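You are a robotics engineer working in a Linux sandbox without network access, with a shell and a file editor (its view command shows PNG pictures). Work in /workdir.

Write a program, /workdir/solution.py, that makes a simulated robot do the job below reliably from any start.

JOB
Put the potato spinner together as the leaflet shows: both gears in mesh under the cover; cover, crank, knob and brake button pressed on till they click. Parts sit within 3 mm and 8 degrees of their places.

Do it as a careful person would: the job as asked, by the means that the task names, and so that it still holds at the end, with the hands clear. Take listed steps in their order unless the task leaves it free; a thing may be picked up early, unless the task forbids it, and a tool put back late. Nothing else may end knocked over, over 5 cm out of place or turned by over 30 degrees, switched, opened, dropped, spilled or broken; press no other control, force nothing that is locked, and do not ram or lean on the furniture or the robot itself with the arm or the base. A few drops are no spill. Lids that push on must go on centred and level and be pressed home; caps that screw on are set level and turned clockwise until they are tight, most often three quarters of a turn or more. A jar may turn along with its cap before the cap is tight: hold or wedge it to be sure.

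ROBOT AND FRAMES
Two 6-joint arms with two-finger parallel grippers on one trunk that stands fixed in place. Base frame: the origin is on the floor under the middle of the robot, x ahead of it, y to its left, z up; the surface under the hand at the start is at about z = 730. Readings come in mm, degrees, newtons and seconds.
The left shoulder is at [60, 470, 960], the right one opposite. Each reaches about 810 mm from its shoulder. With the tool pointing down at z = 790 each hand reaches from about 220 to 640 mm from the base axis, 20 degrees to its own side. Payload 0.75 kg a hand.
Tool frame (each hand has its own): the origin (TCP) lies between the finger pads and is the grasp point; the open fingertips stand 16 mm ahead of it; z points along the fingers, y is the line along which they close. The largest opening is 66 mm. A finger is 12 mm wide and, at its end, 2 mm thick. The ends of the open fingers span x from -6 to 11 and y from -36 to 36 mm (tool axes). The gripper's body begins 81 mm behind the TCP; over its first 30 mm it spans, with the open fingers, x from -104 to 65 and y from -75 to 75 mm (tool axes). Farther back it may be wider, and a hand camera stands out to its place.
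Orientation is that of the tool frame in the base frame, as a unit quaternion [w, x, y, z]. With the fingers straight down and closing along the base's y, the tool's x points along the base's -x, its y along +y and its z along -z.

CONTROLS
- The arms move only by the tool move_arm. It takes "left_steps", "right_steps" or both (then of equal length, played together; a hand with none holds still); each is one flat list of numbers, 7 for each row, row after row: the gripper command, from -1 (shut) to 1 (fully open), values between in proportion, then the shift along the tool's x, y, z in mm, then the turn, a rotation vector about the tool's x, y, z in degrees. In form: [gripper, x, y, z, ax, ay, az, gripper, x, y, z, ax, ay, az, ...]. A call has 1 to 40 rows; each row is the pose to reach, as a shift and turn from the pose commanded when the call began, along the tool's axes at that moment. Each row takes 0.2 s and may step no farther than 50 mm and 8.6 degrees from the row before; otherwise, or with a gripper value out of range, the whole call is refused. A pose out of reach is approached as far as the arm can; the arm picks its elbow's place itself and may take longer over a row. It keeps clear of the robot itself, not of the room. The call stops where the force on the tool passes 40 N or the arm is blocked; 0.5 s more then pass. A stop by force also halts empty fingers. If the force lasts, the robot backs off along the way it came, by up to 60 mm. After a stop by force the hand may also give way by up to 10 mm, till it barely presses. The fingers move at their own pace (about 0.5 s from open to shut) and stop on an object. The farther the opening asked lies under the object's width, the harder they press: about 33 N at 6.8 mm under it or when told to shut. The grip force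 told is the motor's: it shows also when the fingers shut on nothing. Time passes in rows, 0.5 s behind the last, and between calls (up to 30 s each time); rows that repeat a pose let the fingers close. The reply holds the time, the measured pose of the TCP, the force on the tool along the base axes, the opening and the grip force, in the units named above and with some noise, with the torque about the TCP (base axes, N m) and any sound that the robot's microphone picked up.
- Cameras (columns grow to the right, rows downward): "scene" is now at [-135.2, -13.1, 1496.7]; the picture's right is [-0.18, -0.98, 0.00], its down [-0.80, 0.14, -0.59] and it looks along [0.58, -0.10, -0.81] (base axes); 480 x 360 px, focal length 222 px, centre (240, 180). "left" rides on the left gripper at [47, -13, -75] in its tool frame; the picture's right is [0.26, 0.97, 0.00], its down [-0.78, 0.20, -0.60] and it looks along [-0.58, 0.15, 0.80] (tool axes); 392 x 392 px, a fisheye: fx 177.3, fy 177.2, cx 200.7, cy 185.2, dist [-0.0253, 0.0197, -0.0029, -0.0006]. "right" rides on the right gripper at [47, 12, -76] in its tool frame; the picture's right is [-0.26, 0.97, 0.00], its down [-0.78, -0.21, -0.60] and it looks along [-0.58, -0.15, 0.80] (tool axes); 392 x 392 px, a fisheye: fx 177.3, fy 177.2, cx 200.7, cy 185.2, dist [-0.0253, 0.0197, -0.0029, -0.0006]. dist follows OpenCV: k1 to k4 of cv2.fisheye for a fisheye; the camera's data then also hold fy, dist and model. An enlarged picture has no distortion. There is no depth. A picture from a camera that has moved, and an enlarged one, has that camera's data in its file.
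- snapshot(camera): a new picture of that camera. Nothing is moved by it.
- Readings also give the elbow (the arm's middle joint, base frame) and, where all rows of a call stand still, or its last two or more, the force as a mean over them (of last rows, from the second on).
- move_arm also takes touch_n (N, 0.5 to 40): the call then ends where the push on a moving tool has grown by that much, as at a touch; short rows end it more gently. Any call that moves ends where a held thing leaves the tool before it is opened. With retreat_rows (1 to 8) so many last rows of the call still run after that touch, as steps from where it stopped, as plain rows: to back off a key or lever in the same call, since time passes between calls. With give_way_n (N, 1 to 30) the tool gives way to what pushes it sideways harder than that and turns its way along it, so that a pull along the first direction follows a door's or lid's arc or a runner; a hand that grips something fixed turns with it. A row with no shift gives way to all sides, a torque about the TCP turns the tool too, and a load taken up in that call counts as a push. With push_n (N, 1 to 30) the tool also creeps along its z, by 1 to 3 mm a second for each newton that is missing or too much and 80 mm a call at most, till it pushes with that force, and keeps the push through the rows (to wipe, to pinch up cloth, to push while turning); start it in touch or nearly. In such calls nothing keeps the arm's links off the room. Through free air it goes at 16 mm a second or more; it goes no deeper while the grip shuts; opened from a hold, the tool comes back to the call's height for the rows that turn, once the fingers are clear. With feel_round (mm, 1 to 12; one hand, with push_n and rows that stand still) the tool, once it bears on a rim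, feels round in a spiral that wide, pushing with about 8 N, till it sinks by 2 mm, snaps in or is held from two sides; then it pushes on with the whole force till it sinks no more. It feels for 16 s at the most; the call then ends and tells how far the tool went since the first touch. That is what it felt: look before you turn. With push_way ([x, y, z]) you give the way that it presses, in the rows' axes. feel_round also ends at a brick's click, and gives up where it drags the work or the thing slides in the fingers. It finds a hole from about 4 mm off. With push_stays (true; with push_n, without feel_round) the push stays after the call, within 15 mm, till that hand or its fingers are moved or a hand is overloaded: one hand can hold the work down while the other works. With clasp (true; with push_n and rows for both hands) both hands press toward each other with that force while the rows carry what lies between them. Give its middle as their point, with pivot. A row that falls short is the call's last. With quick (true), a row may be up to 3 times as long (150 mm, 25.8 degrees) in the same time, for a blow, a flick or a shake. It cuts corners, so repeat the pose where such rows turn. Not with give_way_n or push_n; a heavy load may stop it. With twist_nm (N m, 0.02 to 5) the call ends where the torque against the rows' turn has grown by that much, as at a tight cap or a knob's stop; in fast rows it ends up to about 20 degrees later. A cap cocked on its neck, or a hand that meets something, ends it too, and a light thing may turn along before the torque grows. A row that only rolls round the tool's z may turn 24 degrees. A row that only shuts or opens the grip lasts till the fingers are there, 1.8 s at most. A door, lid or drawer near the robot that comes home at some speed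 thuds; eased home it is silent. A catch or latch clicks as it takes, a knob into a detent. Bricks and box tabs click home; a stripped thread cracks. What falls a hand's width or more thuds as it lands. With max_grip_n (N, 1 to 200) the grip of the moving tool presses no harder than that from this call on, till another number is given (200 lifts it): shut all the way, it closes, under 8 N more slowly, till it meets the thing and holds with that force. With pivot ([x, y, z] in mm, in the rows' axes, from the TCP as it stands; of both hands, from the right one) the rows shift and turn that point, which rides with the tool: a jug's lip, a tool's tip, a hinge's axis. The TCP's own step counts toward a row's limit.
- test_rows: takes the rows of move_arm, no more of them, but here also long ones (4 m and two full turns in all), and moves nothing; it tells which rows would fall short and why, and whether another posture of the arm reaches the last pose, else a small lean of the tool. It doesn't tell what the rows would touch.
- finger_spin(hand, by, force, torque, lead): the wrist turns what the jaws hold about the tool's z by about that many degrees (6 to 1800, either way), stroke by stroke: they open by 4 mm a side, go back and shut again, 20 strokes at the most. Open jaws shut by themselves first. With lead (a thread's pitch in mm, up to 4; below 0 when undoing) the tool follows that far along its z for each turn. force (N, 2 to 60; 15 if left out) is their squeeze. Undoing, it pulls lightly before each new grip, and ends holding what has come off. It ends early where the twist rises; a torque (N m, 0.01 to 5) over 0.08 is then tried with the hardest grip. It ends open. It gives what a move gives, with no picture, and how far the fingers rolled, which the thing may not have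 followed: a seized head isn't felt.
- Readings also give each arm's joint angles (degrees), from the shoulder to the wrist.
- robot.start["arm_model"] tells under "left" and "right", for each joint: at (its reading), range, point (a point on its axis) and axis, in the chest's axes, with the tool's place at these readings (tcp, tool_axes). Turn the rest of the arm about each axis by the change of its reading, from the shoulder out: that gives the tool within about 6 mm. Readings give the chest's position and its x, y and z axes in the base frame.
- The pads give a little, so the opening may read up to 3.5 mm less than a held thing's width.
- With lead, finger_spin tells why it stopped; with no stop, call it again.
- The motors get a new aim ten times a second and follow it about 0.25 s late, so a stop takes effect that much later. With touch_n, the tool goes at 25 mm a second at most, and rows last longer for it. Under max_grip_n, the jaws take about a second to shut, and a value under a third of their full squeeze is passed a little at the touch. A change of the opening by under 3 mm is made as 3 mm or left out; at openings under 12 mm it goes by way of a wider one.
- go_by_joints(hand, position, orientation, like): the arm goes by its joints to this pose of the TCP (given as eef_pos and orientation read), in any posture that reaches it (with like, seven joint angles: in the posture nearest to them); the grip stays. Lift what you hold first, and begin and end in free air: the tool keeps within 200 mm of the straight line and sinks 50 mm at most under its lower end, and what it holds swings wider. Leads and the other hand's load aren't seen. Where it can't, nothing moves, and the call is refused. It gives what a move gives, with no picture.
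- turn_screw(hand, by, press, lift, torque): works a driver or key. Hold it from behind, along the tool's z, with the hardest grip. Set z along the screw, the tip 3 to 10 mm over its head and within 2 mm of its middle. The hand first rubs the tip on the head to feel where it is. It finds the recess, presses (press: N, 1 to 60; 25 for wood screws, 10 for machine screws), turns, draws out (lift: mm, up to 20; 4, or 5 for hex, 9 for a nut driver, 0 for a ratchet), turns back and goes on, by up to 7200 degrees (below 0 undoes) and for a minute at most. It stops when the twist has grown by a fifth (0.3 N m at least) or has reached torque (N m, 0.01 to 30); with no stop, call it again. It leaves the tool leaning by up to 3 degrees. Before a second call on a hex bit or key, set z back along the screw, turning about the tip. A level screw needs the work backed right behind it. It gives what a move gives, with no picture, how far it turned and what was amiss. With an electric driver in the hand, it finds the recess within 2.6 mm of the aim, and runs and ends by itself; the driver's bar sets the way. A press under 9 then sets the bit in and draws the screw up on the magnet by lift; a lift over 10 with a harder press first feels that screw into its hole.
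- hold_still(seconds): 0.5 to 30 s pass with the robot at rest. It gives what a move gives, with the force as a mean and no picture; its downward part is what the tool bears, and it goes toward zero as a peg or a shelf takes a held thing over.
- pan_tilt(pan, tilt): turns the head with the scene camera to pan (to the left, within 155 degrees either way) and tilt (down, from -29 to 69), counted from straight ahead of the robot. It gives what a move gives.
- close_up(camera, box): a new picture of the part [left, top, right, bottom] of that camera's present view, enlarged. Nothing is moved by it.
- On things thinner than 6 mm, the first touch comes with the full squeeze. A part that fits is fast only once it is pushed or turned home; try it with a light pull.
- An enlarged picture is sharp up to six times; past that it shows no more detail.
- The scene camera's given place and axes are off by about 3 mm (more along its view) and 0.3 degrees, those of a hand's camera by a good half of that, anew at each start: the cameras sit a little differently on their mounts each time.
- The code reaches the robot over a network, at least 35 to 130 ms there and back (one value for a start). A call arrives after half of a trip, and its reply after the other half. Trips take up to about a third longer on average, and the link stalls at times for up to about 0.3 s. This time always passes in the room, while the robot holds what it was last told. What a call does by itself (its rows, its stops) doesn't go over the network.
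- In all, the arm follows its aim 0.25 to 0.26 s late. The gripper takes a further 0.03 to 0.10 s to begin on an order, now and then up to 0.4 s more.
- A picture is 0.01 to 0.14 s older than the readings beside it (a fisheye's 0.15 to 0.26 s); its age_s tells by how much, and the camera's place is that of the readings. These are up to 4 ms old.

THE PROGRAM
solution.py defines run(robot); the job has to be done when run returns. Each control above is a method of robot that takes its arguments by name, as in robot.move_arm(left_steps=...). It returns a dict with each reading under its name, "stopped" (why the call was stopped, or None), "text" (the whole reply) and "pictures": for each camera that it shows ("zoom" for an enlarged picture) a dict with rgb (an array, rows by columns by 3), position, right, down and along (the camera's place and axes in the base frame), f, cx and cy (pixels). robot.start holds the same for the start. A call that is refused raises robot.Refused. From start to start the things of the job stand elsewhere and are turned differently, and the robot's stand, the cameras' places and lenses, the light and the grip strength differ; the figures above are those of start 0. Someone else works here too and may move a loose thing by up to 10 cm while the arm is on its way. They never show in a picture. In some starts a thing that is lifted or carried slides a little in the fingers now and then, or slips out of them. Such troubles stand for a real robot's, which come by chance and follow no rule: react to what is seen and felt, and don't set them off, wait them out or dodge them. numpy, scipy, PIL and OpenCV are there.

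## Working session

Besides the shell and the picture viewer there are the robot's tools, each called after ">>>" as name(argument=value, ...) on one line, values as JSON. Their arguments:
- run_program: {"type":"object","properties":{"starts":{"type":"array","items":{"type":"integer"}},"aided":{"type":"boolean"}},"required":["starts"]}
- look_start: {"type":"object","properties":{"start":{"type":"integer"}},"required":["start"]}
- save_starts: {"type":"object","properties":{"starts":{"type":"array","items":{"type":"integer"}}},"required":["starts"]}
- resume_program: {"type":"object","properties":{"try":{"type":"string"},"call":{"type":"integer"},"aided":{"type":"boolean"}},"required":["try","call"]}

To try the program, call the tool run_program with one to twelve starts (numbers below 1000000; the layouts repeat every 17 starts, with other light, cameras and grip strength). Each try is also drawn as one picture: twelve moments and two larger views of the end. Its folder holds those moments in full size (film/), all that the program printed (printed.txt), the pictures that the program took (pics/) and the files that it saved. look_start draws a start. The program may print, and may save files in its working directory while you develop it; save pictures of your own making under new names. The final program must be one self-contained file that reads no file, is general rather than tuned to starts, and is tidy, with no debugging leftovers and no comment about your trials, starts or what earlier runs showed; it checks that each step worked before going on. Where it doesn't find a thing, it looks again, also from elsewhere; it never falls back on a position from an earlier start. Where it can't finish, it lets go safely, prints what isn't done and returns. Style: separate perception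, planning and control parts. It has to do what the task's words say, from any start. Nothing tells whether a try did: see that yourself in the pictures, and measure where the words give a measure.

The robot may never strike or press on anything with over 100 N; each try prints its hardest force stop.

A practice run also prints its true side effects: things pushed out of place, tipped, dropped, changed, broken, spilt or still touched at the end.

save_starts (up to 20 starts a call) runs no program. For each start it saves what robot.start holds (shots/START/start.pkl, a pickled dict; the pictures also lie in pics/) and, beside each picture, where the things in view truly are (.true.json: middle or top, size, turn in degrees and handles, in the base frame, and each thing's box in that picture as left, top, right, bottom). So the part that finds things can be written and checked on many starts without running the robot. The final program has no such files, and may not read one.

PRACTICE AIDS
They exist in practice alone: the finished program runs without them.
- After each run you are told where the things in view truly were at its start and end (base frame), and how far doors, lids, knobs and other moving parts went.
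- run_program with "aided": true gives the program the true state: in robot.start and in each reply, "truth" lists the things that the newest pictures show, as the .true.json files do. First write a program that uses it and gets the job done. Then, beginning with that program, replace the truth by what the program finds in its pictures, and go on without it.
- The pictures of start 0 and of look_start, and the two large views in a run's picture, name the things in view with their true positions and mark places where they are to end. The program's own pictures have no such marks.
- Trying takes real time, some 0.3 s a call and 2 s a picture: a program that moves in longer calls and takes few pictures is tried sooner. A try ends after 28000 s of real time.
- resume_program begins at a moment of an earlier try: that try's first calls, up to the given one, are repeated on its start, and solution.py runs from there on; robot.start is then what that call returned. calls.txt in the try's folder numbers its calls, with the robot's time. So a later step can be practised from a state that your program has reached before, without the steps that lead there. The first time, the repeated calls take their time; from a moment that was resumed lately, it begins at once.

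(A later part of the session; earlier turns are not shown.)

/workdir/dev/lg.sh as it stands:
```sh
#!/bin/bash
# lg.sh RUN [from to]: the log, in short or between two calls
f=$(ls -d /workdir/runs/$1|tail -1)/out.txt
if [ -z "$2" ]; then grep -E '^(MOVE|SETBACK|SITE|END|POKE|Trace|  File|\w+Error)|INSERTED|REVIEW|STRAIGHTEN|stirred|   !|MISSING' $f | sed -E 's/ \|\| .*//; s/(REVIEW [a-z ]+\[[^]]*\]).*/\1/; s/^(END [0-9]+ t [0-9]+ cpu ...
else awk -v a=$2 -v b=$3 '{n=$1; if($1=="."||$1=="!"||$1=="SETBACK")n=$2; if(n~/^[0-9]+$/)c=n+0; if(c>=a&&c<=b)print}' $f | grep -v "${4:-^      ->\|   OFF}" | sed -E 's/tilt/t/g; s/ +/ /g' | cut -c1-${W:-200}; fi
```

>>> run_program(starts=[114,115,116,117,118,119,120,121,122,123,124,125], aided=true)

```text
start 114: the program ran to its end; ended at 1233 s after 949 calls; force stops 0; side effects: none; picture: runs/037_start114/film.png
truly, at the start (base frame, mm): spinner bowl middle [494.0, 43.0, 777.0], turned -16.0 degrees; spinner basket middle [541.0, 292.0, 782.0], turned -173.0 degrees; spinner lid middle [547.0, -232.0, 749.0], turned -11.0 degrees; small gear middle [250.0, 91.0, 738.0], turned 13.0 degrees; large gear middle [273.0, 229.0, 747.0], turned -75.0 degrees; gear cover middle [280.0, 346.0, 742.0], turned -150.0 degrees; spinner crank middle [316.0, -205.0, 744.0], turned 37.0 degrees; crank knob middle [316.0, 7.0, 743.0], turned -144.0 degrees; brake button middle [306.0, 114.0, 742.0], turned 27.0 degrees; yellow silk gerbera middle [385.0, -462.0, 759.0], turned 106.0 degrees; yellow silk gerbera middle [495.0, -462.0, 759.0], turned 106.0 degrees; wooden flower rest middle [440.0, -492.0, 746.0], turned -90.0 degrees
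truly, at the end (base frame, mm): spinner bowl middle [373.0, -35.0, 777.0], turned -91.0 degrees; spinner basket middle [374.0, -35.0, 793.0], turned 70.0 degrees; spinner lid middle [375.0, -35.0, 835.0], turned 160.0 degrees; gear cover middle [347.0, -24.0, 841.0], turned 163.0 degrees; spinner crank middle [311.0, -12.0, 868.0], turned 161.0 degrees; crank knob middle [287.0, -3.0, 882.0], turned -158.0 degrees; brake button middle [407.0, 19.0, 841.0], turned 28.0 degrees; yellow silk gerbera middle [330.0, -522.0, 759.0], turned -74.0 degrees; yellow silk gerbera middle [385.0, -462.0, 759.0], turned 106.0 degrees; yellow silk gerbera middle [440.0, -522.0, 759.0], turned -74.0 degrees; wooden flower rest middle [440.0, -492.0, 746.0], turned -90.0 degrees; yellow silk gerbera middle [495.0, -462.0, 759.0], turned 106.0 degrees; yellow silk gerbera middle [550.0, -522.0, 759.0], turned -74.0 degrees; marble foot middle [450.0, -735.0, 745.0], turned 0.0 degrees
Setback: the small gear is not where it was.
The spinner is together.

start 115: the program ran to its end; ended at 1298 s after 1013 calls; force stops 0; side effects: none; picture: runs/037_start115/film.png
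truly, at the start (base frame, mm): spinner bowl middle [572.0, -8.0, 777.0], turned -83.0 degrees; spinner basket middle [555.0, 221.0, 782.0], turned -102.0 degrees; spinner lid middle [577.0, -226.0, 749.0], turned 93.0 degrees; small gear middle [420.0, 16.0, 738.0], turned 101.0 degrees; large gear middle [378.0, 100.0, 747.0], turned -89.0 degrees; gear cover middle [367.0, 256.0, 742.0], turned 18.0 degrees; spinner crank middle [382.0, -116.0, 744.0], turned 78.0 degrees; crank knob middle [379.0, -286.0, 743.0], turned 174.0 degrees; brake button middle [395.0, -357.0, 742.0], turned -48.0 degrees; yellow silk gerbera middle [435.0, -512.0, 759.0], turned 106.0 degrees; yellow silk gerbera middle [545.0, -512.0, 759.0], turned 106.0 degrees
truly, at the end (base frame, mm): spinner bowl middle [393.0, 64.0, 777.0], turned -72.0 degrees; spinner basket middle [394.0, 65.0, 793.0], turned 141.0 degrees; spinner lid middle [395.0, 66.0, 835.0], turned 49.0 degrees; gear cover middle [415.0, 88.0, 841.0], turned 52.0 degrees; spinner crank middle [439.0, 117.0, 868.0], turned 48.0 degrees; crank knob middle [456.0, 136.0, 882.0], turned -106.0 degrees; brake button middle [434.0, 16.0, 841.0], turned -102.0 degrees; yellow silk gerbera middle [435.0, -512.0, 759.0], turned 106.0 degrees; yellow silk gerbera middle [380.0, -572.0, 759.0], turned -74.0 degrees; wooden flower rest middle [490.0, -542.0, 746.0], turned -90.0 degrees; yellow silk gerbera middle [490.0, -572.0, 759.0], turned -74.0 degrees; yellow silk gerbera middle [545.0, -512.0, 759.0], turned 106.0 degrees; yellow silk gerbera middle [600.0, -572.0, 759.0], turned -74.0 degrees
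The spinner is together.

start 116: the program ran to its end; ended at 1339 s after 1039 calls; force stops 0; side effects: none; picture: runs/037_start116/film.png
truly, at the start (base frame, mm): spinner bowl middle [558.0, 82.0, 777.0], turned -128.0 degrees; spinner basket middle [591.0, 338.0, 782.0], turned -160.0 degrees; spinner lid middle [593.0, -210.0, 749.0], turned -100.0 degrees; small gear middle [443.0, -162.0, 738.0], turned -163.0 degrees; large gear middle [352.0, 92.0, 747.0], turned 41.0 degrees; gear cover middle [382.0, 290.0, 742.0], turned 169.0 degrees; spinner crank middle [425.0, -289.0, 744.0], turned -5.0 degrees; crank knob middle [410.0, -78.0, 743.0], turned 179.0 degrees; brake button middle [328.0, -65.0, 742.0], turned -50.0 degrees; yellow silk gerbera middle [435.0, -462.0, 759.0], turned 106.0 degrees; yellow silk gerbera middle [545.0, -462.0, 759.0], turned 106.0 degrees; wooden flower rest middle [490.0, -492.0, 746.0], turned -90.0 degrees
truly, at the end (base frame, mm): spinner bowl middle [403.0, 71.0, 777.0], turned 167.0 degrees; spinner basket middle [403.0, 71.0, 793.0], turned 115.0 degrees; spinner lid middle [403.0, 72.0, 835.0], turned 23.0 degrees; gear cover middle [431.0, 83.0, 841.0], turned 24.0 degrees; spinner crank middle [466.0, 97.0, 868.0], turned 21.0 degrees; crank knob middle [490.0, 106.0, 882.0], turned -159.0 degrees; brake button middle [417.0, 10.0, 841.0], turned -71.0 degrees; yellow silk gerbera middle [380.0, -522.0, 759.0], turned -74.0 degrees; yellow silk gerbera middle [435.0, -462.0, 759.0], turned 106.0 degrees; yellow silk gerbera middle [490.0, -522.0, 759.0], turned -74.0 degrees; wooden flower rest middle [490.0, -492.0, 746.0], turned -90.0 degrees; yellow silk gerbera middle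 [545.0, -462.0, 759.0], turned 106.0 degrees; yellow silk gerbera middle [600.0, -522.0, 759.0], turned -74.0 degrees; marble foot middle [500.0, -735.0, 745.0], turned 0.0 degrees
Setback: the bowl is not where it was.
The spinner is together.

start 117: the program ran to its end; ended at 1047 s after 858 calls; force stops 0; side effects: none; picture: runs/037_start117/film.png
truly, at the start (base frame, mm): spinner bowl middle [495.0, 50.0, 777.0], turned 110.0 degrees; spinner basket middle [520.0, 350.0, 782.0], turned -180.0 degrees; spinner lid middle [536.0, -234.0, 749.0], turned 13.0 degrees; small gear middle [314.0, -64.0, 738.0], turned 12.0 degrees; large gear middle [304.0, 132.0, 747.0], turned -92.0 degrees; gear cover middle [341.0, 298.0, 742.0], turned 163.0 degrees; spinner crank middle [306.0, 30.0, 744.0], turned 141.0 degrees; crank knob middle [279.0, -195.0, 743.0], turned -142.0 degrees; brake button middle [377.0, -140.0, 742.0], turned -9.0 degrees; yellow silk gerbera middle [385.0, -462.0, 759.0], turned 106.0 degrees; yellow silk gerbera middle [495.0, -462.0, 759.0], turned 106.0 degrees
truly, at the end (base frame, mm): spinner bowl middle [476.0, -9.0, 777.0], turned 37.0 degrees; spinner basket middle [477.0, -9.0, 793.0], turned 108.0 degrees; spinner lid middle [478.0, -10.0, 835.0], turned 106.0 degrees; large gear middle [465.0, 34.0, 849.0], turned 16.0 degrees; gear cover middle [470.0, 20.0, 841.0], turned 107.0 degrees; spinner crank middle [459.0, 55.0, 868.0], turned 106.0 degrees; crank knob middle [452.0, 80.0, 882.0], turned -159.0 degrees; brake button middle [541.0, -4.0, 841.0], turned -74.0 degrees; yellow silk gerbera middle [330.0, -522.0, 759.0], turned -74.0 degrees; yellow silk gerbera middle [385.0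, -462.0, 759.0], turned 106.0 degrees; yellow silk gerbera middle [440.0, -522.0, 759.0], turned -74.0 degrees; wooden flower rest middle [440.0, -492.0, 746.0], turned -90.0 degrees; yellow silk gerbera middle [495.0, -462.0, 759.0], turned 106.0 degrees; yellow silk gerbera middle [550.0, -522.0, 759.0], turned -74.0 degrees; marble foot middle [450.0, -735.0, 745.0], turned 0.0 degrees
The spinner is together.

start 118: the program ran to its end; ended at 1221 s after 952 calls; force stops 0; side effects: none; picture: runs/037_start118/film.png
truly, at the start (base frame, mm): spinner bowl middle [541.0, 146.0, 777.0], turned 165.0 degrees; spinner basket middle [571.0, 362.0, 782.0], turned -88.0 degrees; spinner lid middle [552.0, -106.0, 749.0], turned -76.0 degrees; small gear middle [377.0, -76.0, 738.0], turned 10.0 degrees; large gear middle [366.0, 232.0, 747.0], turned -93.0 degrees; gear cover middle [405.0, 395.0, 742.0], turned 78.0 degrees; spinner crank middle [341.0, -5.0, 744.0], turned 23.0 degrees; crank knob middle [343.0, -180.0, 743.0], turned 74.0 degrees; brake button middle [384.0, 118.0, 742.0], turned -162.0 degrees; yellow silk gerbera middle [435.0, -362.0, 759.0], turned 106.0 degrees; yellow silk gerbera middle [545.0, -362.0, 759.0], turned 106.0 degrees
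truly, at the end (base frame, mm): spinner bowl middle [388.0, 42.0, 777.0], turned 147.0 degrees; spinner basket middle [388.0, 42.0, 793.0], turned 51.0 degrees; spinner lid middle [388.0, 43.0, 835.0], turned 50.0 degrees; gear cover middle [408.0, 65.0, 841.0], turned 52.0 degrees; spinner crank middle [431.0, 94.0, 868.0], turned 49.0 degrees; crank knob middle [448.0, 114.0, 882.0], turned -158.0 degrees; brake button middle [427.0, -7.0, 841.0], turned -51.0 degrees; yellow silk gerbera middle [380.0, -422.0, 759.0], turned -74.0 degrees; yellow silk gerbera middle [490.0, -422.0, 759.0], turned -74.0 degrees; wooden flower rest middle [490.0, -392.0, 746.0], turned -90.0 degrees; yellow silk gerbera middle [435.0, -362.0, 759.0], turned 106.0 degrees; marble foot middle [500.0, -635.0, 745.0], turned 0.0 degrees; glass flower tube middle [370.0, -778.0, 785.0], turned -90.0 degrees; yellow silk gerbera middle [600.0, -422.0, 759.0], turned -74.0 degrees; glass flower tube middle [430.0, -778.0, 785.0], turned -90.0 degrees; yellow silk gerbera middle [545.0, -362.0, 759.0], turned 106.0 degrees
Setback: the bowl is not where it was.
The spinner is together.

start 119: the program ran to its end; ended at 1196 s after 995 calls; force stops 0; side effects: none; picture: runs/037_start119/film.png
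truly, at the start (base frame, mm): spinner bowl middle [490.0, 43.0, 777.0], turned -91.0 degrees; spinner basket middle [523.0, 249.0, 782.0], turned 83.0 degrees; spinner lid middle [472.0, -266.0, 749.0], turned -7.0 degrees; small gear middle [261.0, -9.0, 738.0], turned 25.0 degrees; large gear middle [300.0, 86.0, 747.0], turned -168.0 degrees; gear cover middle [292.0, 228.0, 742.0], turned 146.0 degrees; spinner crank middle [327.0, -10.0, 744.0], turned 74.0 degrees; crank knob middle [297.0, -224.0, 743.0], turned 121.0 degrees; brake button middle [309.0, -133.0, 742.0], turned -158.0 degrees; yellow silk gerbera middle [335.0, -512.0, 759.0], turned 106.0 degrees; yellow silk gerbera middle [445.0, -512.0, 759.0], turned 106.0 degrees; spinner leaflet middle [730.0, -78.0, 863.0], turned -95.0 degrees
truly, at the end (base frame, mm): spinner bowl middle [447.0, -24.0, 777.0], turned -168.0 degrees; spinner basket middle [448.0, -24.0, 793.0], turned 110.0 degrees; spinner lid middle [448.0, -25.0, 835.0], turned 106.0 degrees; large gear middle [435.0, 19.0, 849.0], turned -166.0 degrees; gear cover middle [440.0, 5.0, 841.0], turned 109.0 degrees; spinner crank middle [430.0, 40.0, 868.0], turned 104.0 degrees; crank knob middle [423.0, 65.0, 882.0], turned -78.0 degrees; yellow silk gerbera middle [335.0, -512.0, 759.0], turned 106.0 degrees; wooden flower rest middle [390.0, -542.0, 746.0], turned -90.0 degrees; yellow silk gerbera middle [445.0, -512.0, 759.0], turned 106.0 degrees; yellow silk gerbera middle [280.0, -572.0, 759.0], turned -74.0 degrees; yellow silk gerbera middle [390.0, -572.0, 759.0], turned -74.0 degrees; yellow silk gerbera middle [500.0, -572.0, 759.0], turned -74.0 degrees; marble foot middle [400.0, -785.0, 745.0], turned 0.0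 degrees
The spinner is together.

start 120: the program ran to its end; ended at 1329 s after 1060 calls; force stops 0; side effects: none; picture: runs/037_start120/film.png
truly, at the start (base frame, mm): spinner bowl middle [471.0, 127.0, 777.0], turned -173.0 degrees; spinner basket middle [466.0, 387.0, 782.0], turned -101.0 degrees; spinner lid middle [415.0, -139.0, 749.0], turned 107.0 degrees; small gear middle [221.0, 50.0, 738.0], turned 173.0 degrees; large gear middle [269.0, 260.0, 747.0], turned 61.0 degrees; gear cover middle [247.0, 430.0, 742.0], turned -96.0 degrees; spinner crank middle [254.0, -166.0, 744.0], turned 90.0 degrees; crank knob middle [282.0, 84.0, 743.0], turned -81.0 degrees; brake button middle [236.0, -77.0, 742.0], turned 115.0 degrees; yellow silk gerbera middle [335.0, -362.0, 759.0], turned 106.0 degrees; yellow silk gerbera middle [445.0, -362.0, 759.0], turned 106.0 degrees; spinner leaflet middle [691.0, 171.0, 863.0], turned -91.0 degrees; wooden flower rest middle [390.0, -392.0, 746.0], turned -90.0 degrees
truly, at the end (base frame, mm): spinner bowl middle [337.0, 66.0, 777.0], turned 93.0 degrees; spinner basket middle [338.0, 66.0, 793.0], turned -150.0 degrees; spinner lid middle [338.0, 65.0, 835.0], turned 29.0 degrees; gear cover middle [364.0, 80.0, 841.0], turned 29.0 degrees; spinner crank middle [397.0, 98.0, 868.0], turned 28.0 degrees; crank knob middle [420.0, 110.0, 882.0], turned -169.0 degrees; brake button middle [357.0, 5.0, 841.0], turned 58.0 degrees; yellow silk gerbera middle [280.0, -422.0, 759.0], turned -74.0 degrees; yellow silk gerbera middle [390.0, -422.0, 759.0], turned -74.0 degrees; wooden flower rest middle [390.0, -392.0, 746.0], turned -90.0 degrees; yellow silk gerbera middle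 [500.0, -422.0, 759.0], turned -74.0 degrees; yellow silk gerbera middle [335.0, -362.0, 759.0], turned 106.0 degrees; marble foot middle [400.0, -635.0, 745.0], turned 0.0 degrees; yellow silk gerbera middle [445.0, -362.0, 759.0], turned 106.0 degrees; glass flower tube middle [330.0, -778.0, 785.0], turned -90.0 degrees; glass flower tube middle [270.0, -778.0, 785.0], turned -90.0 degrees
Setback: the cover has fallen out of the fingers.
The spinner is together.

start 121: the program ran to its end; ended at 1174 s after 901 calls; force stops 0; side effects: none; picture: runs/037_start121/film.png
truly, at the start (base frame, mm): spinner bowl middle [487.0, 12.0, 777.0], turned 0.0 degrees; spinner basket middle [461.0, 254.0, 782.0], turned -123.0 degrees; spinner lid middle [505.0, -208.0, 749.0], turned -89.0 degrees; small gear middle [247.0, 311.0, 738.0], turned -74.0 degrees; large gear middle [286.0, 47.0, 747.0], turned -72.0 degrees; gear cover middle [273.0, 198.0, 742.0], turned -80.0 degrees; spinner crank middle [350.0, -137.0, 744.0], turned -7.0 degrees; crank knob middle [271.0, -62.0, 743.0], turned 61.0 degrees; brake button middle [311.0, -397.0, 742.0], turned 68.0 degrees; yellow silk gerbera middle [335.0, -512.0, 759.0], turned 106.0 degrees; yellow silk gerbera middle [445.0, -512.0, 759.0], turned 106.0 degrees; spinner leaflet middle [720.0, 21.0, 863.0], turned -88.0 degrees; wooden flower rest middle [390.0, -542.0, 746.0], turned -90.0 degrees
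truly, at the end (base frame, mm): spinner bowl middle [454.0, 14.0, 777.0], turned 27.0 degrees; spinner basket middle [455.0, 14.0, 793.0], turned -101.0 degrees; spinner lid middle [455.0, 14.0, 835.0], turned 77.0 degrees; gear cover middle [463.0, 43.0, 841.0], turned 79.0 degrees; spinner crank middle [471.0, 80.0, 868.0], turned 75.0 degrees; crank knob middle [478.0, 104.0, 882.0], turned -133.0 degrees; brake button middle [513.0, -12.0, 841.0], turned -131.0 degrees; yellow silk gerbera middle [335.0, -512.0, 759.0], turned 106.0 degrees; yellow silk gerbera middle [445.0, -512.0, 759.0], turned 106.0 degrees; wooden flower rest middle [390.0, -542.0, 746.0], turned -90.0 degrees; yellow silk gerbera middle [280.0, -572.0, 759.0], turned -74.0 degrees; yellow silk gerbera middle [390.0, -572.0, 759.0], turned -74.0 degrees; yellow silk gerbera middle [500.0, -572.0, 759.0], turned -74.0 degrees; marble foot middle [400.0, -785.0, 745.0], turned 0.0 degrees
The spinner is together.

start 122: the program ran to its end; ended at 1264 s after 957 calls; force stops 0; side effects: none; picture: runs/037_start122/film.png
truly, at the start (base frame, mm): spinner bowl middle [452.0, 112.0, 777.0], turned 102.0 degrees; spinner basket middle [487.0, 378.0, 782.0], turned 125.0 degrees; spinner lid middle [462.0, -144.0, 749.0], turned -96.0 degrees; small gear middle [247.0, -98.0, 738.0], turned -44.0 degrees; large gear middle [273.0, 96.0, 747.0], turned 93.0 degrees; gear cover middle [231.0, 267.0, 742.0], turned 86.0 degrees; spinner crank middle [310.0, -76.0, 744.0], turned 109.0 degrees; crank knob middle [321.0, -231.0, 743.0], turned -9.0 degrees; brake button middle [306.0, 246.0, 742.0], turned 177.0 degrees; yellow silk gerbera middle [335.0,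 -412.0, 759.0], turned 106.0 degrees; yellow silk gerbera middle [445.0, -412.0, 759.0], turned 106.0 degrees; spinner leaflet middle [715.0, 68.0, 863.0], turned -91.0 degrees
truly, at the end (base frame, mm): spinner bowl middle [344.0, 42.0, 777.0], turned 52.0 degrees; spinner basket middle [344.0, 41.0, 793.0], turned 160.0 degrees; spinner lid middle [345.0, 40.0, 835.0], turned 69.0 degrees; gear cover middle [356.0, 69.0, 841.0], turned 69.0 degrees; spinner crank middle [370.0, 103.0, 868.0], turned 68.0 degrees; crank knob middle [379.0, 127.0, 882.0], turned -156.0 degrees; brake button middle [398.0, 7.0, 841.0], turned -55.0 degrees; yellow silk gerbera middle [280.0, -472.0, 759.0], turned -74.0 degrees; yellow silk gerbera middle [390.0, -472.0, 759.0], turned -74.0 degrees; wooden flower rest middle [390.0, -442.0, 746.0], turned -90.0 degrees; yellow silk gerbera middle [335.0, -412.0, 759.0], turned 106.0 degrees; yellow silk gerbera middle [445.0, -412.0, 759.0], turned 106.0 degrees; yellow silk gerbera middle [500.0, -472.0, 759.0], turned -74.0 degrees; marble foot middle [400.0, -685.0, 745.0], turned 0.0 degrees; glass flower tube middle [330.0, -828.0, 785.0], turned -90.0 degrees; glass flower tube middle [270.0, -828.0, 785.0], turned -90.0 degrees
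The spinner is together.

start 123: the program ran to its end; ended at 1143 s after 886 calls; force stops 0; side effects: none; picture: runs/037_start123/film.png
truly, at the start (base frame, mm): spinner bowl middle [449.0, -75.0, 777.0], turned -64.0 degrees; spinner basket middle [463.0, 185.0, 782.0], turned -162.0 degrees; spinner lid middle [435.0, -322.0, 749.0], turned 178.0 degrees; small gear middle [273.0, -161.0, 738.0], turned 72.0 degrees; large gear middle [269.0, 7.0, 747.0], turned -157.0 degrees; gear cover middle [271.0, 213.0, 742.0], turned 167.0 degrees; spinner crank middle [287.0, -270.0, 744.0], turned 127.0 degrees; crank knob middle [243.0, -68.0, 743.0], turned 174.0 degrees; brake button middle [270.0, -347.0, 742.0], turned 46.0 degrees; yellow silk gerbera middle [335.0, -562.0, 759.0], turned 106.0 degrees; yellow silk gerbera middle [445.0, -562.0, 759.0], turned 106.0 degrees; wooden flower rest middle [390.0, -592.0, 746.0], turned -90.0 degrees; yellow silk gerbera middle [390.0, -622.0, 759.0], turned -74.0 degrees; yellow silk gerbera middle [280.0, -622.0, 759.0], turned -74.0 degrees; yellow silk gerbera middle [500.0, -622.0, 759.0], turned -74.0 degrees; spinner leaflet middle [705.0, -9.0, 863.0], turned -91.0 degrees
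truly, at the end (base frame, mm): spinner bowl middle [435.0, -18.0, 777.0], turned -47.0 degrees; spinner basket middle [435.0, -18.0, 793.0], turned -70.0 degrees; spinner lid middle [436.0, -17.0, 835.0], turned -69.0 degrees; large gear middle [452.0, -60.0, 849.0], turned 20.0 degrees; gear cover middle [447.0, -45.0, 841.0], turned -72.0 degrees; spinner crank middle [460.0, -80.0, 868.0], turned -70.0 degrees; crank knob middle [468.0, -104.0, 882.0], turned -132.0 degrees; brake button middle [374.0, -28.0, 841.0], turned 179.0 degrees; yellow silk gerbera middle [335.0, -562.0, 759.0], turned 106.0 degrees; yellow silk gerbera middle [445.0, -562.0, 759.0], turned 106.0 degrees; wooden flower rest middle [390.0, -592.0, 746.0], turned -90.0 degrees; yellow silk gerbera middle [280.0, -622.0, 759.0], turned -74.0 degrees; yellow silk gerbera middle [390.0, -622.0, 759.0], turned -74.0 degrees; yellow silk gerbera middle [500.0, -622.0, 759.0], turned -74.0 degrees
The spinner is together.

start 124: the program ran to its end; ended at 1226 s after 940 calls; force stops 0; side effects: none; picture: runs/037_start124/film.png
truly, at the start (base frame, mm): spinner bowl middle [596.0, 103.0, 777.0], turned -89.0 degrees; spinner basket middle [615.0, 367.0, 782.0], turned -10.0 degrees; spinner lid middle [654.0, -156.0, 749.0], turned -90.0 degrees; small gear middle [414.0, -150.0, 738.0], turned 76.0 degrees; large gear middle [406.0, 105.0, 747.0], turned 157.0 degrees; gear cover middle [454.0, 336.0, 742.0], turned 100.0 degrees; spinner crank middle [490.0, -65.0, 744.0], turned -153.0 degrees; crank knob middle [510.0, -258.0, 743.0], turned -93.0 degrees; brake button middle [497.0, -162.0, 742.0], turned -177.0 degrees; yellow silk gerbera middle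 [485.0, -412.0, 759.0], turned 106.0 degrees
truly, at the end (base frame, mm): spinner bowl middle [444.0, 11.0, 777.0], turned -152.0 degrees; spinner basket middle [445.0, 12.0, 793.0], turned -91.0 degrees; spinner lid middle [445.0, 13.0, 835.0], turned -90.0 degrees; large gear middle [445.0, -33.0, 849.0], turned 1.0 degrees; gear cover middle [446.0, -18.0, 841.0], turned -92.0 degrees; spinner crank middle [445.0, -55.0, 868.0], turned -89.0 degrees; crank knob middle [446.0, -80.0, 882.0], turned -103.0 degrees; brake button middle [383.0, 25.0, 841.0], turned -172.0 degrees; yellow silk gerbera middle [430.0, -472.0, 759.0], turned -74.0 degrees; yellow silk gerbera middle [485.0, -412.0, 759.0], turned 106.0 degrees; yellow silk gerbera middle [540.0, -472.0, 759.0], turned -74.0 degrees; wooden flower rest middle [540.0, -442.0, 746.0], turned -90.0 degrees; yellow silk gerbera middle [595.0, -412.0, 759.0], turned 106.0 degrees; marble foot middle [550.0, -685.0, 745.0], turned 0.0 degrees; yellow silk gerbera middle [650.0, -471.0, 759.0], turned -74.0 degrees; glass flower tube middle [420.0, -828.0, 785.0], turned -90.0 degrees
The spinner is together.

start 125: the program ran to its end; ended at 1281 s after 1002 calls; force stops 0; side effects: none; picture: runs/037_start125/film.png
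truly, at the start (base frame, mm): spinner bowl middle [489.0, 74.0, 777.0], turned -88.0 degrees; spinner basket middle [503.0, 301.0, 782.0], turned -119.0 degrees; spinner lid middle [490.0, -191.0, 749.0], turned 1.0 degrees; small gear middle [346.0, 9.0, 738.0], turned 3.0 degrees; large gear middle [339.0, 145.0, 747.0], turned 82.0 degrees; gear cover middle [312.0, 270.0, 742.0], turned -73.0 degrees; spinner crank middle [339.0, -58.0, 744.0], turned 152.0 degrees; crank knob middle [342.0, -184.0, 743.0], turned -58.0 degrees; brake button middle [310.0, -270.0, 742.0], turned 133.0 degrees; yellow silk gerbera middle [385.0, -412.0, 759.0], turned 106.0 degrees; yellow silk gerbera middle [495.0, -412.0, 759.0], turned 106.0 degrees
truly, at the end (base frame, mm): spinner bowl middle [354.0, -24.0, 777.0], turned -107.0 degrees; spinner basket middle [354.0, -23.0, 793.0], turned -101.0 degrees; spinner lid middle [354.0, -22.0, 835.0], turned 77.0 degrees; gear cover middle [361.0, 7.0, 841.0], turned 78.0 degrees; spinner crank middle [371.0, 43.0, 868.0], turned 73.0 degrees; crank knob middle [378.0, 68.0, 882.0], turned -173.0 degrees; brake button middle [412.0, -48.0, 841.0], turned 74.0 degrees; yellow silk gerbera middle [330.0, -472.0, 759.0], turned -74.0 degrees; yellow silk gerbera middle [440.0, -472.0, 759.0], turned -74.0 degrees; yellow silk gerbera middle [385.0, -412.0, 759.0], turned 106.0 degrees; wooden flower rest middle [440.0, -442.0, 746.0], turned -90.0 degrees; yellow silk gerbera middle [495.0, -412.0, 759.0], turned 106.0 degrees; yellow silk gerbera middle [550.0, -472.0, 759.0], turned -74.0 degrees; marble foot middle [450.0, -685.0, 745.0], turned 0.0 degrees; glass flower tube middle [320.0, -828.0, 785.0], turned -90.0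 degrees; glass flower tube middle [380.0, -828.0, 785.0], turned -90.0 degrees
Setback: the cover is not where it was.
The spinner is together.
```

```bash
cd /workdir; cp -r src src_037; python dev/st.py 037; dev/lg.sh 037_start119 | tail -22; cat dev/t40.py; cat dev/t41.py
```

```text
basket       n 12 fail 0 score [7.2 7.4] held dz -0.6+-1.3 dxy max 4.6 ins z 0.3+-0.8 rev z 1.1+-0.5 down z [-0.5  0.6  3.3] xy 1.6
     gate [0.1 0.2 0.6 0.7 0.8 1.3 1.3 1.4 1.6 2.  2.5 2.8]
lid          n 12 fail 0 score [6.5 7.4] held dz 0.3+-0.4 dxy max 2.8 ins z -1.8+-0.4 rev z -1.1+-1.3 down z [-1.   0.3  3.8] xy 1.7
     gate [0.1 0.1 0.2 0.3 0.5 0.6 0.6 0.7 0.8 0.9 2.2 2.7]
small gear   n 15 fail 3 score [7.3 7.6] held dz -0.0+-0.4 dxy max 3.2 ins z 2.7+-0.2 rev z 3.4+-0.3 down z [-0.7  0.5  1.3] xy 1.6
     gate [0.2 0.3 0.3 0.3 0.6 0.6 0.7 1.3 1.3 1.4 1.8 2.4]
large gear   n 12 fail 0 score [7.3 7.6] held dz 0.0+-0.4 dxy max 2.1 ins z 1.3+-0.6 rev z 1.4+-0.6 down z [-0.7  0.2  2.9] xy 1.7
     gate [0.  0.1 0.3 0.4 0.5 0.6 0.9 0.9 0.9 1.2 1.5 2.2]
cover        n 12 fail 0 score [7.  7.5] held dz 0.3+-0.4 dxy max 2.5 ins z 1.6+-0.6 rev z 0.7+-0.6 down z [-0.7  0.3  2.9] xy 1.1
     gate [0.3 0.4 0.5 0.5 0.6 0.6 0.7 0.8 1.  2.5 2.5 2.8]
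crank        n 12 fail 0 score [6.5 7.6] held dz 0.5+-0.5 dxy max 2.3 ins z 2.7+-0.3 rev z 2.7+-0.3 down z [-0.5  0.2  2.2] xy 1.3
     gate [0.  0.2 0.2 0.2 0.6 0.6 0.7 0.9 1.  1.2 1.3 2.5]
knob         n 12 fail 0 score [7.8 8.2] held dz 1.1+-0.7 dxy max 5.8 ins z 0.5+-0.8 rev z 2.2+-0.9 down z [-0.6  0.3  2.7] xy 1.5
     gate [0.2 0.5 0.5 0.6 0.6 0.7 0.8 0.8 0.9 0.9 0.9 1.4]
brake button n 12 fail 0 score [5.8 7. ] held dz 0.0+-0.5 dxy max 5.8 ins z 2.1+-1.1 rev z 1.6+-0.8 down z [-0.8 -0.1  1.2] xy 1.3
     gate [0.1 0.4 0.5 0.7 0.7 0.8 0.9 0.9 1.1 1.1 1.6 1.8]
MOVE cover left final w53 1.7 [497.7 227. 752.6] t [-17. -9.7] yaw 29.8 > [450.2 -18.1 851.6] t [ 6.4 -18.5] yaw 109.0
 INSERTED cover [ 0.4 -0.3 1.8 0.6 0.1 0.1]
 REVIEW cover [-0.1 -0.3 -0.2 -0.5 0.5 0.5]
POKE cover right 0.5805121843826704
 ! 672 r [453. -6. 873.] F [ 2. 1. 24.] heard: snap
MOVE crank left final w26 1.0 [386.1 219.7 750.6] t [-17. -9.7] yaw 29.7 > [440.8 20.3 874.8] t [ 10.5 -16.5] yaw 122.4
 INSERTED crank [ 0.1 -0.7 2.3 -0.1 -0.1 0.4]
 REVIEW crank [-0.4 0.1 2.5 -0.5 -0.5 -0. ]
POKE crank left 0.5132549682674038
 ! 785 l [440. 18. 889.] F [-1. 4. 21.] heard: snap
MOVE knob right final w27 4.6 [ 309.5 -241.9 752.9] t [-16.1 27.3] yaw 121.0 > [424.1 56.8 901.9] t [-2.6 43.8] yaw -86.5
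 INSERTED knob [ 1.9 3.3 0.1 0.3 -0.1 -0.6]
 REVIEW knob [-0.2 -0.8 2.8 -1.2 -1.3 0. ]
POKE knob left 0.18595049716511436
 ! 893 l [429. 65. 917.] F [ 1. 6. 16.] heard: snap
MOVE brake button right final w24 2.8 [ 316.8 -140.4 759.7] t [-14.5 24.5] yaw -60.3 > [512.2 -18.7 857.6] t [19.4 21.1] yaw -132.5
 INSERTED brake button [-0.6 -1.1 0.7 -0.6 0.6 0. ]
 ! 958 r [512. -22. 858.] F [ 0. -0. 0.] heard: snap
 REVIEW brake button [-0.4 -1. 1.1 0.1 -0.5 0. ]
STRAIGHTEN left -2.8 lid [448, -24] y106 t0 z816 | crank [430, 41] y103 t2 z852
STRAIGHTEN left -1.8 lid [448, -25] y106 t0 z816 | crank [430, 40] y104 t2 z852
END 995 t 1196 cpu 83
import sys,glob,re
for f in sorted(glob.glob('/workdir/runs/03[13]_*/out.txt')):
    out=[]
    for l in open(f):
        if ('REVIEW' in l or l.startswith('END')) and '| cover' in l and 'lid [' in l:
            lid=re.search(r'lid \[(-?\d+), (-?\d+)\] y(-?\d+)',l);c=re.search(r'\| cover \[(-?\d+), (-?\d+)\] y(-?\d+) t(\d+) z(\d+)',l)
            g=re.search(r'large gear \[(-?\d+), (-?\d+)\] y(-?\d+) t(\d+) z(\d+)',l)
            m=re.search(r'REVIEW ([a-z ]+) \[(.*?)\]',l)
            out.append('%s:%d%s'%(m[1][:2] if m else 'END',(int(c[3])-int(lid[3])+180)%360-180,'(%s)'%m[2].split()[5] if m and m[1]=='cover' else '')+(' gt%s'%g[4] if not m else ''))
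        m=re.search(r'INSERTED cover \[(.*?)\]',l)
        if m:out.append('ins %s'%m[1].split()[5])
    print(f.split('/')[-2],*out)
import sys,glob,re,numpy as np,collections
num=lambda s:np.array([float(x) for x in s.split()])
n=collections.Counter()
for f in sorted(glob.glob('/workdir/runs/03[013]_*/out.txt')):
    k=9;out=[]
    for l in open(f):
        if l.startswith('   gap'):k=0
        if l.startswith('      . '):k=9
        m=re.match(r'(\d+) . held ([a-z ]+) v\d+ score (\S+).* d \[(.*?)\] gap (\S+)',l)
        if m:
            d=num(m[4]);k+=1
            if k==1:n[m[2]]+=1
            if k==1 and (abs(d[2])>2.5 or np.hypot(*d[3:5])>5) or 1<k<5 and (np.linalg.norm(d[:3])>2.5 or np.linalg.norm(d[3:])>4):out.append('%s %s#%d %s'%(m[1],m[2],k,' '.join('%.0f'%x for x in d)))
        m=re.match(r'SETBACK (\d+) the (.*) has fallen',l)
        if m:out.append('%s FELL %s'%(m[1],m[2]))
    if out:print(f.split('/')[-2],' | '.join(out))
print(n)
```

View /workdir/runs/037_start119/film.png

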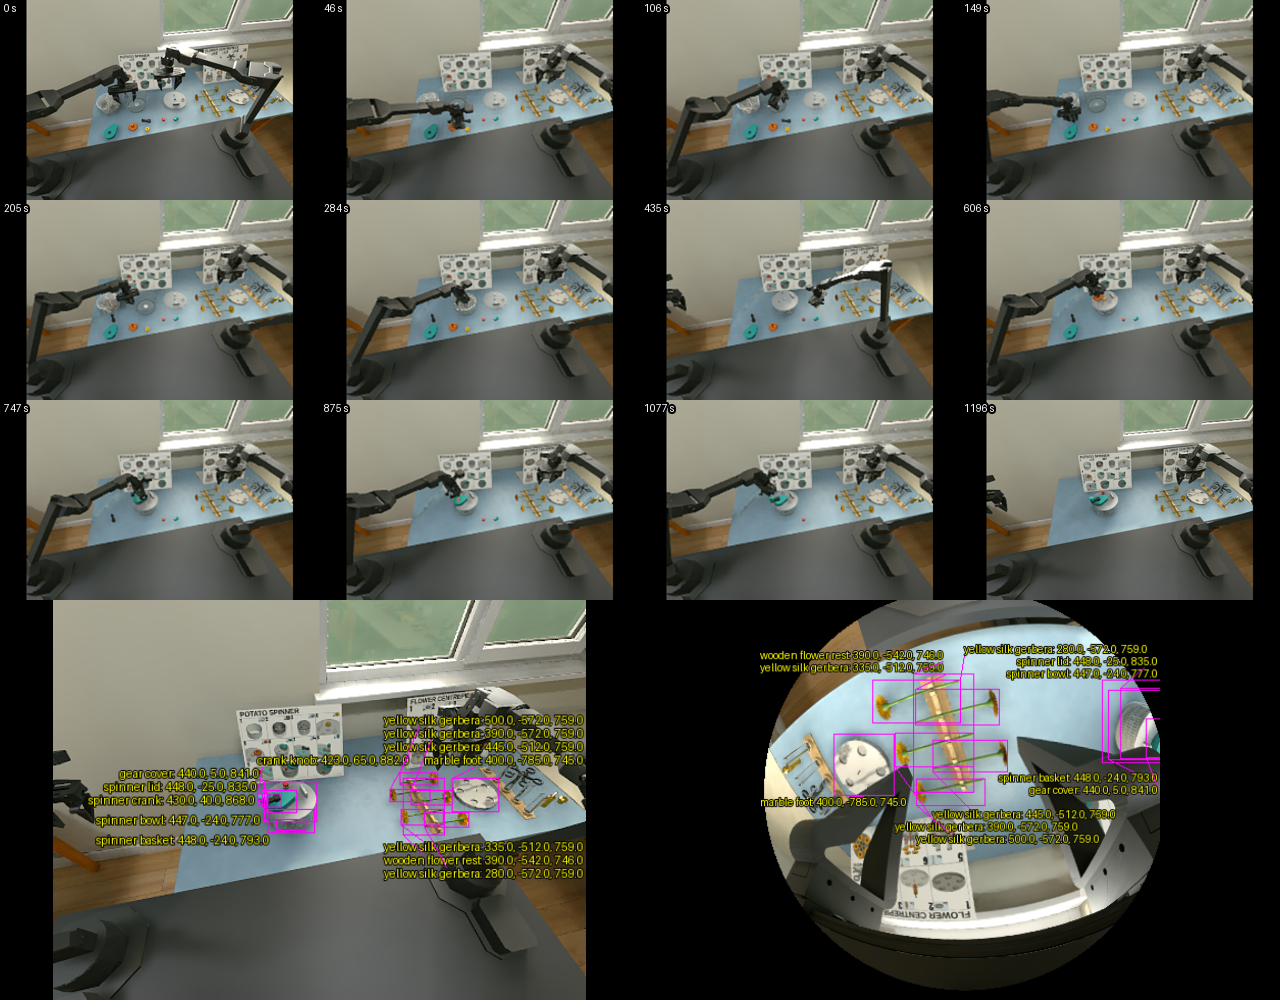

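```bash
cd /workdir; grep -E 'REVIEW brake|^END' runs/037_start119/out.txt | cut -c1-900; grep -E ' v[0-9]+ ' runs/037_start119/out.txt | tail -9 | cut -c1-150; cat dev/vs.py; ls runs/037_start119/film
```

```text
   REVIEW brake button [-0.4 -1.   1.1  0.1 -0.5  0. ] bowl [447, -24] y-168 t0 z730 | basket [448, -24] y110 t0 z741 | lid [448, -24] y106 t0 z816 | small gear [448, -24] y110 t0 z832 | large gear [435, 20] y-167 t2 z831 | cover [440, 5] y109 t0 z829 | crank [430, 41] y103 t2 z852 | knob [425, 66] y-79 t2 z864 | brake button [511, -18] y129 t0 z828
END 995 t 1196 cpu 83 MB 321 bowl [447, -24] y-168 t0 z730 | basket [448, -24] y110 t0 z741 | lid [448, -25] y106 t0 z816 | small gear [448, -24] y110 t0 z832 | large gear [435, 19] y-166 t2 z831 | cover [440, 5] y109 t0 z829 | crank [430, 40] y104 t2 z852 | knob [423, 65] y-78 t2 z864 | brake button [511, -19] y129 t0 z828
956 r held brake button v160 score 0.86 n 283 [517.2 -20.  829.4] tilt [0.6 0.6] yaw 47.5 d [-1.7 -1.2  0.6 -0.7  1.   0. ] gap 22.5
966 r sight lid v161 score 0.70 n 465 share 1.00 [454.5 -24.7 829.6] tilt [1.1 0.7] yaw 106.5 d [-0.4  0.3 -0.  -0.2  0.3  0. ]
967 r sight brake button v162 score 0.82 n 369 share 0.90 [517.1 -19.6 829.4] tilt [-0.2  0.1] yaw 106.5 d [-0.4 -1.   1.1  0.1 -0.5  0. ]
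970 LOOK v163 t 1162 cpu 78
971 LOOK v164 t 1162 cpu 79
973 l sight lid v165 score 0.59 n 530 share 0.90 [452.  -23.2 828.4] tilt [-0.1  0.5] yaw 107.3 d [-2.5  1.5 -0.6 -0.5 -0.1  0.8]
974 l sight crank v166 score 0.72 n 733 share 1.00 [437.3  21.5 856.3] tilt [-0.7  2.7] yaw 104.4 d [-0.9  0.9  3.1 -2.4 -0.7 -0.2]
993 l sight lid v167 score 0.57 n 529 share 0.90 [451.9 -23.3 828.2] tilt [-0.2  0.3] yaw 107.3 d [-0.  -0.1 -0.2  0.1 -0.  -0. ]
994 l sight crank v168 score 0.72 n 714 share 1.00 [437.   21.  856.4] tilt [-1.5  2.3] yaw 105.5 d [-1.1  0.7  3.3 -2.4 -1.5 -1.8]
from dbg import *
import glob
d=sorted(glob.glob('/workdir/runs/%s'%sys.argv[1]))[-1];ids=[]
for a in sys.argv[2:]:
    ids+=list(range(int(a.split('-')[0]),int(a.split('-')[-1])+1))
ims=[np.array(Image.open(f)) for f in ['%s/v%03d.jpg'%(d,i) for i in ids] if glob.glob(f)]
if len(ims)>6: ims=[cv2.resize(i,None,fx=.75,fy=.75,interpolation=cv2.INTER_AREA) for i in ims]
tile(ims,'/workdir/pics/a.png',4 if len(ims)>6 else min(3,len(ims)))
00_0s.png
01_46s.png
02_106s.png
03_149s.png
04_205s.png
05_284s.png
06_435s.png
07_606s.png
08_747s.png
09_875s.png
10_1077s.png
11_1196s.png
```

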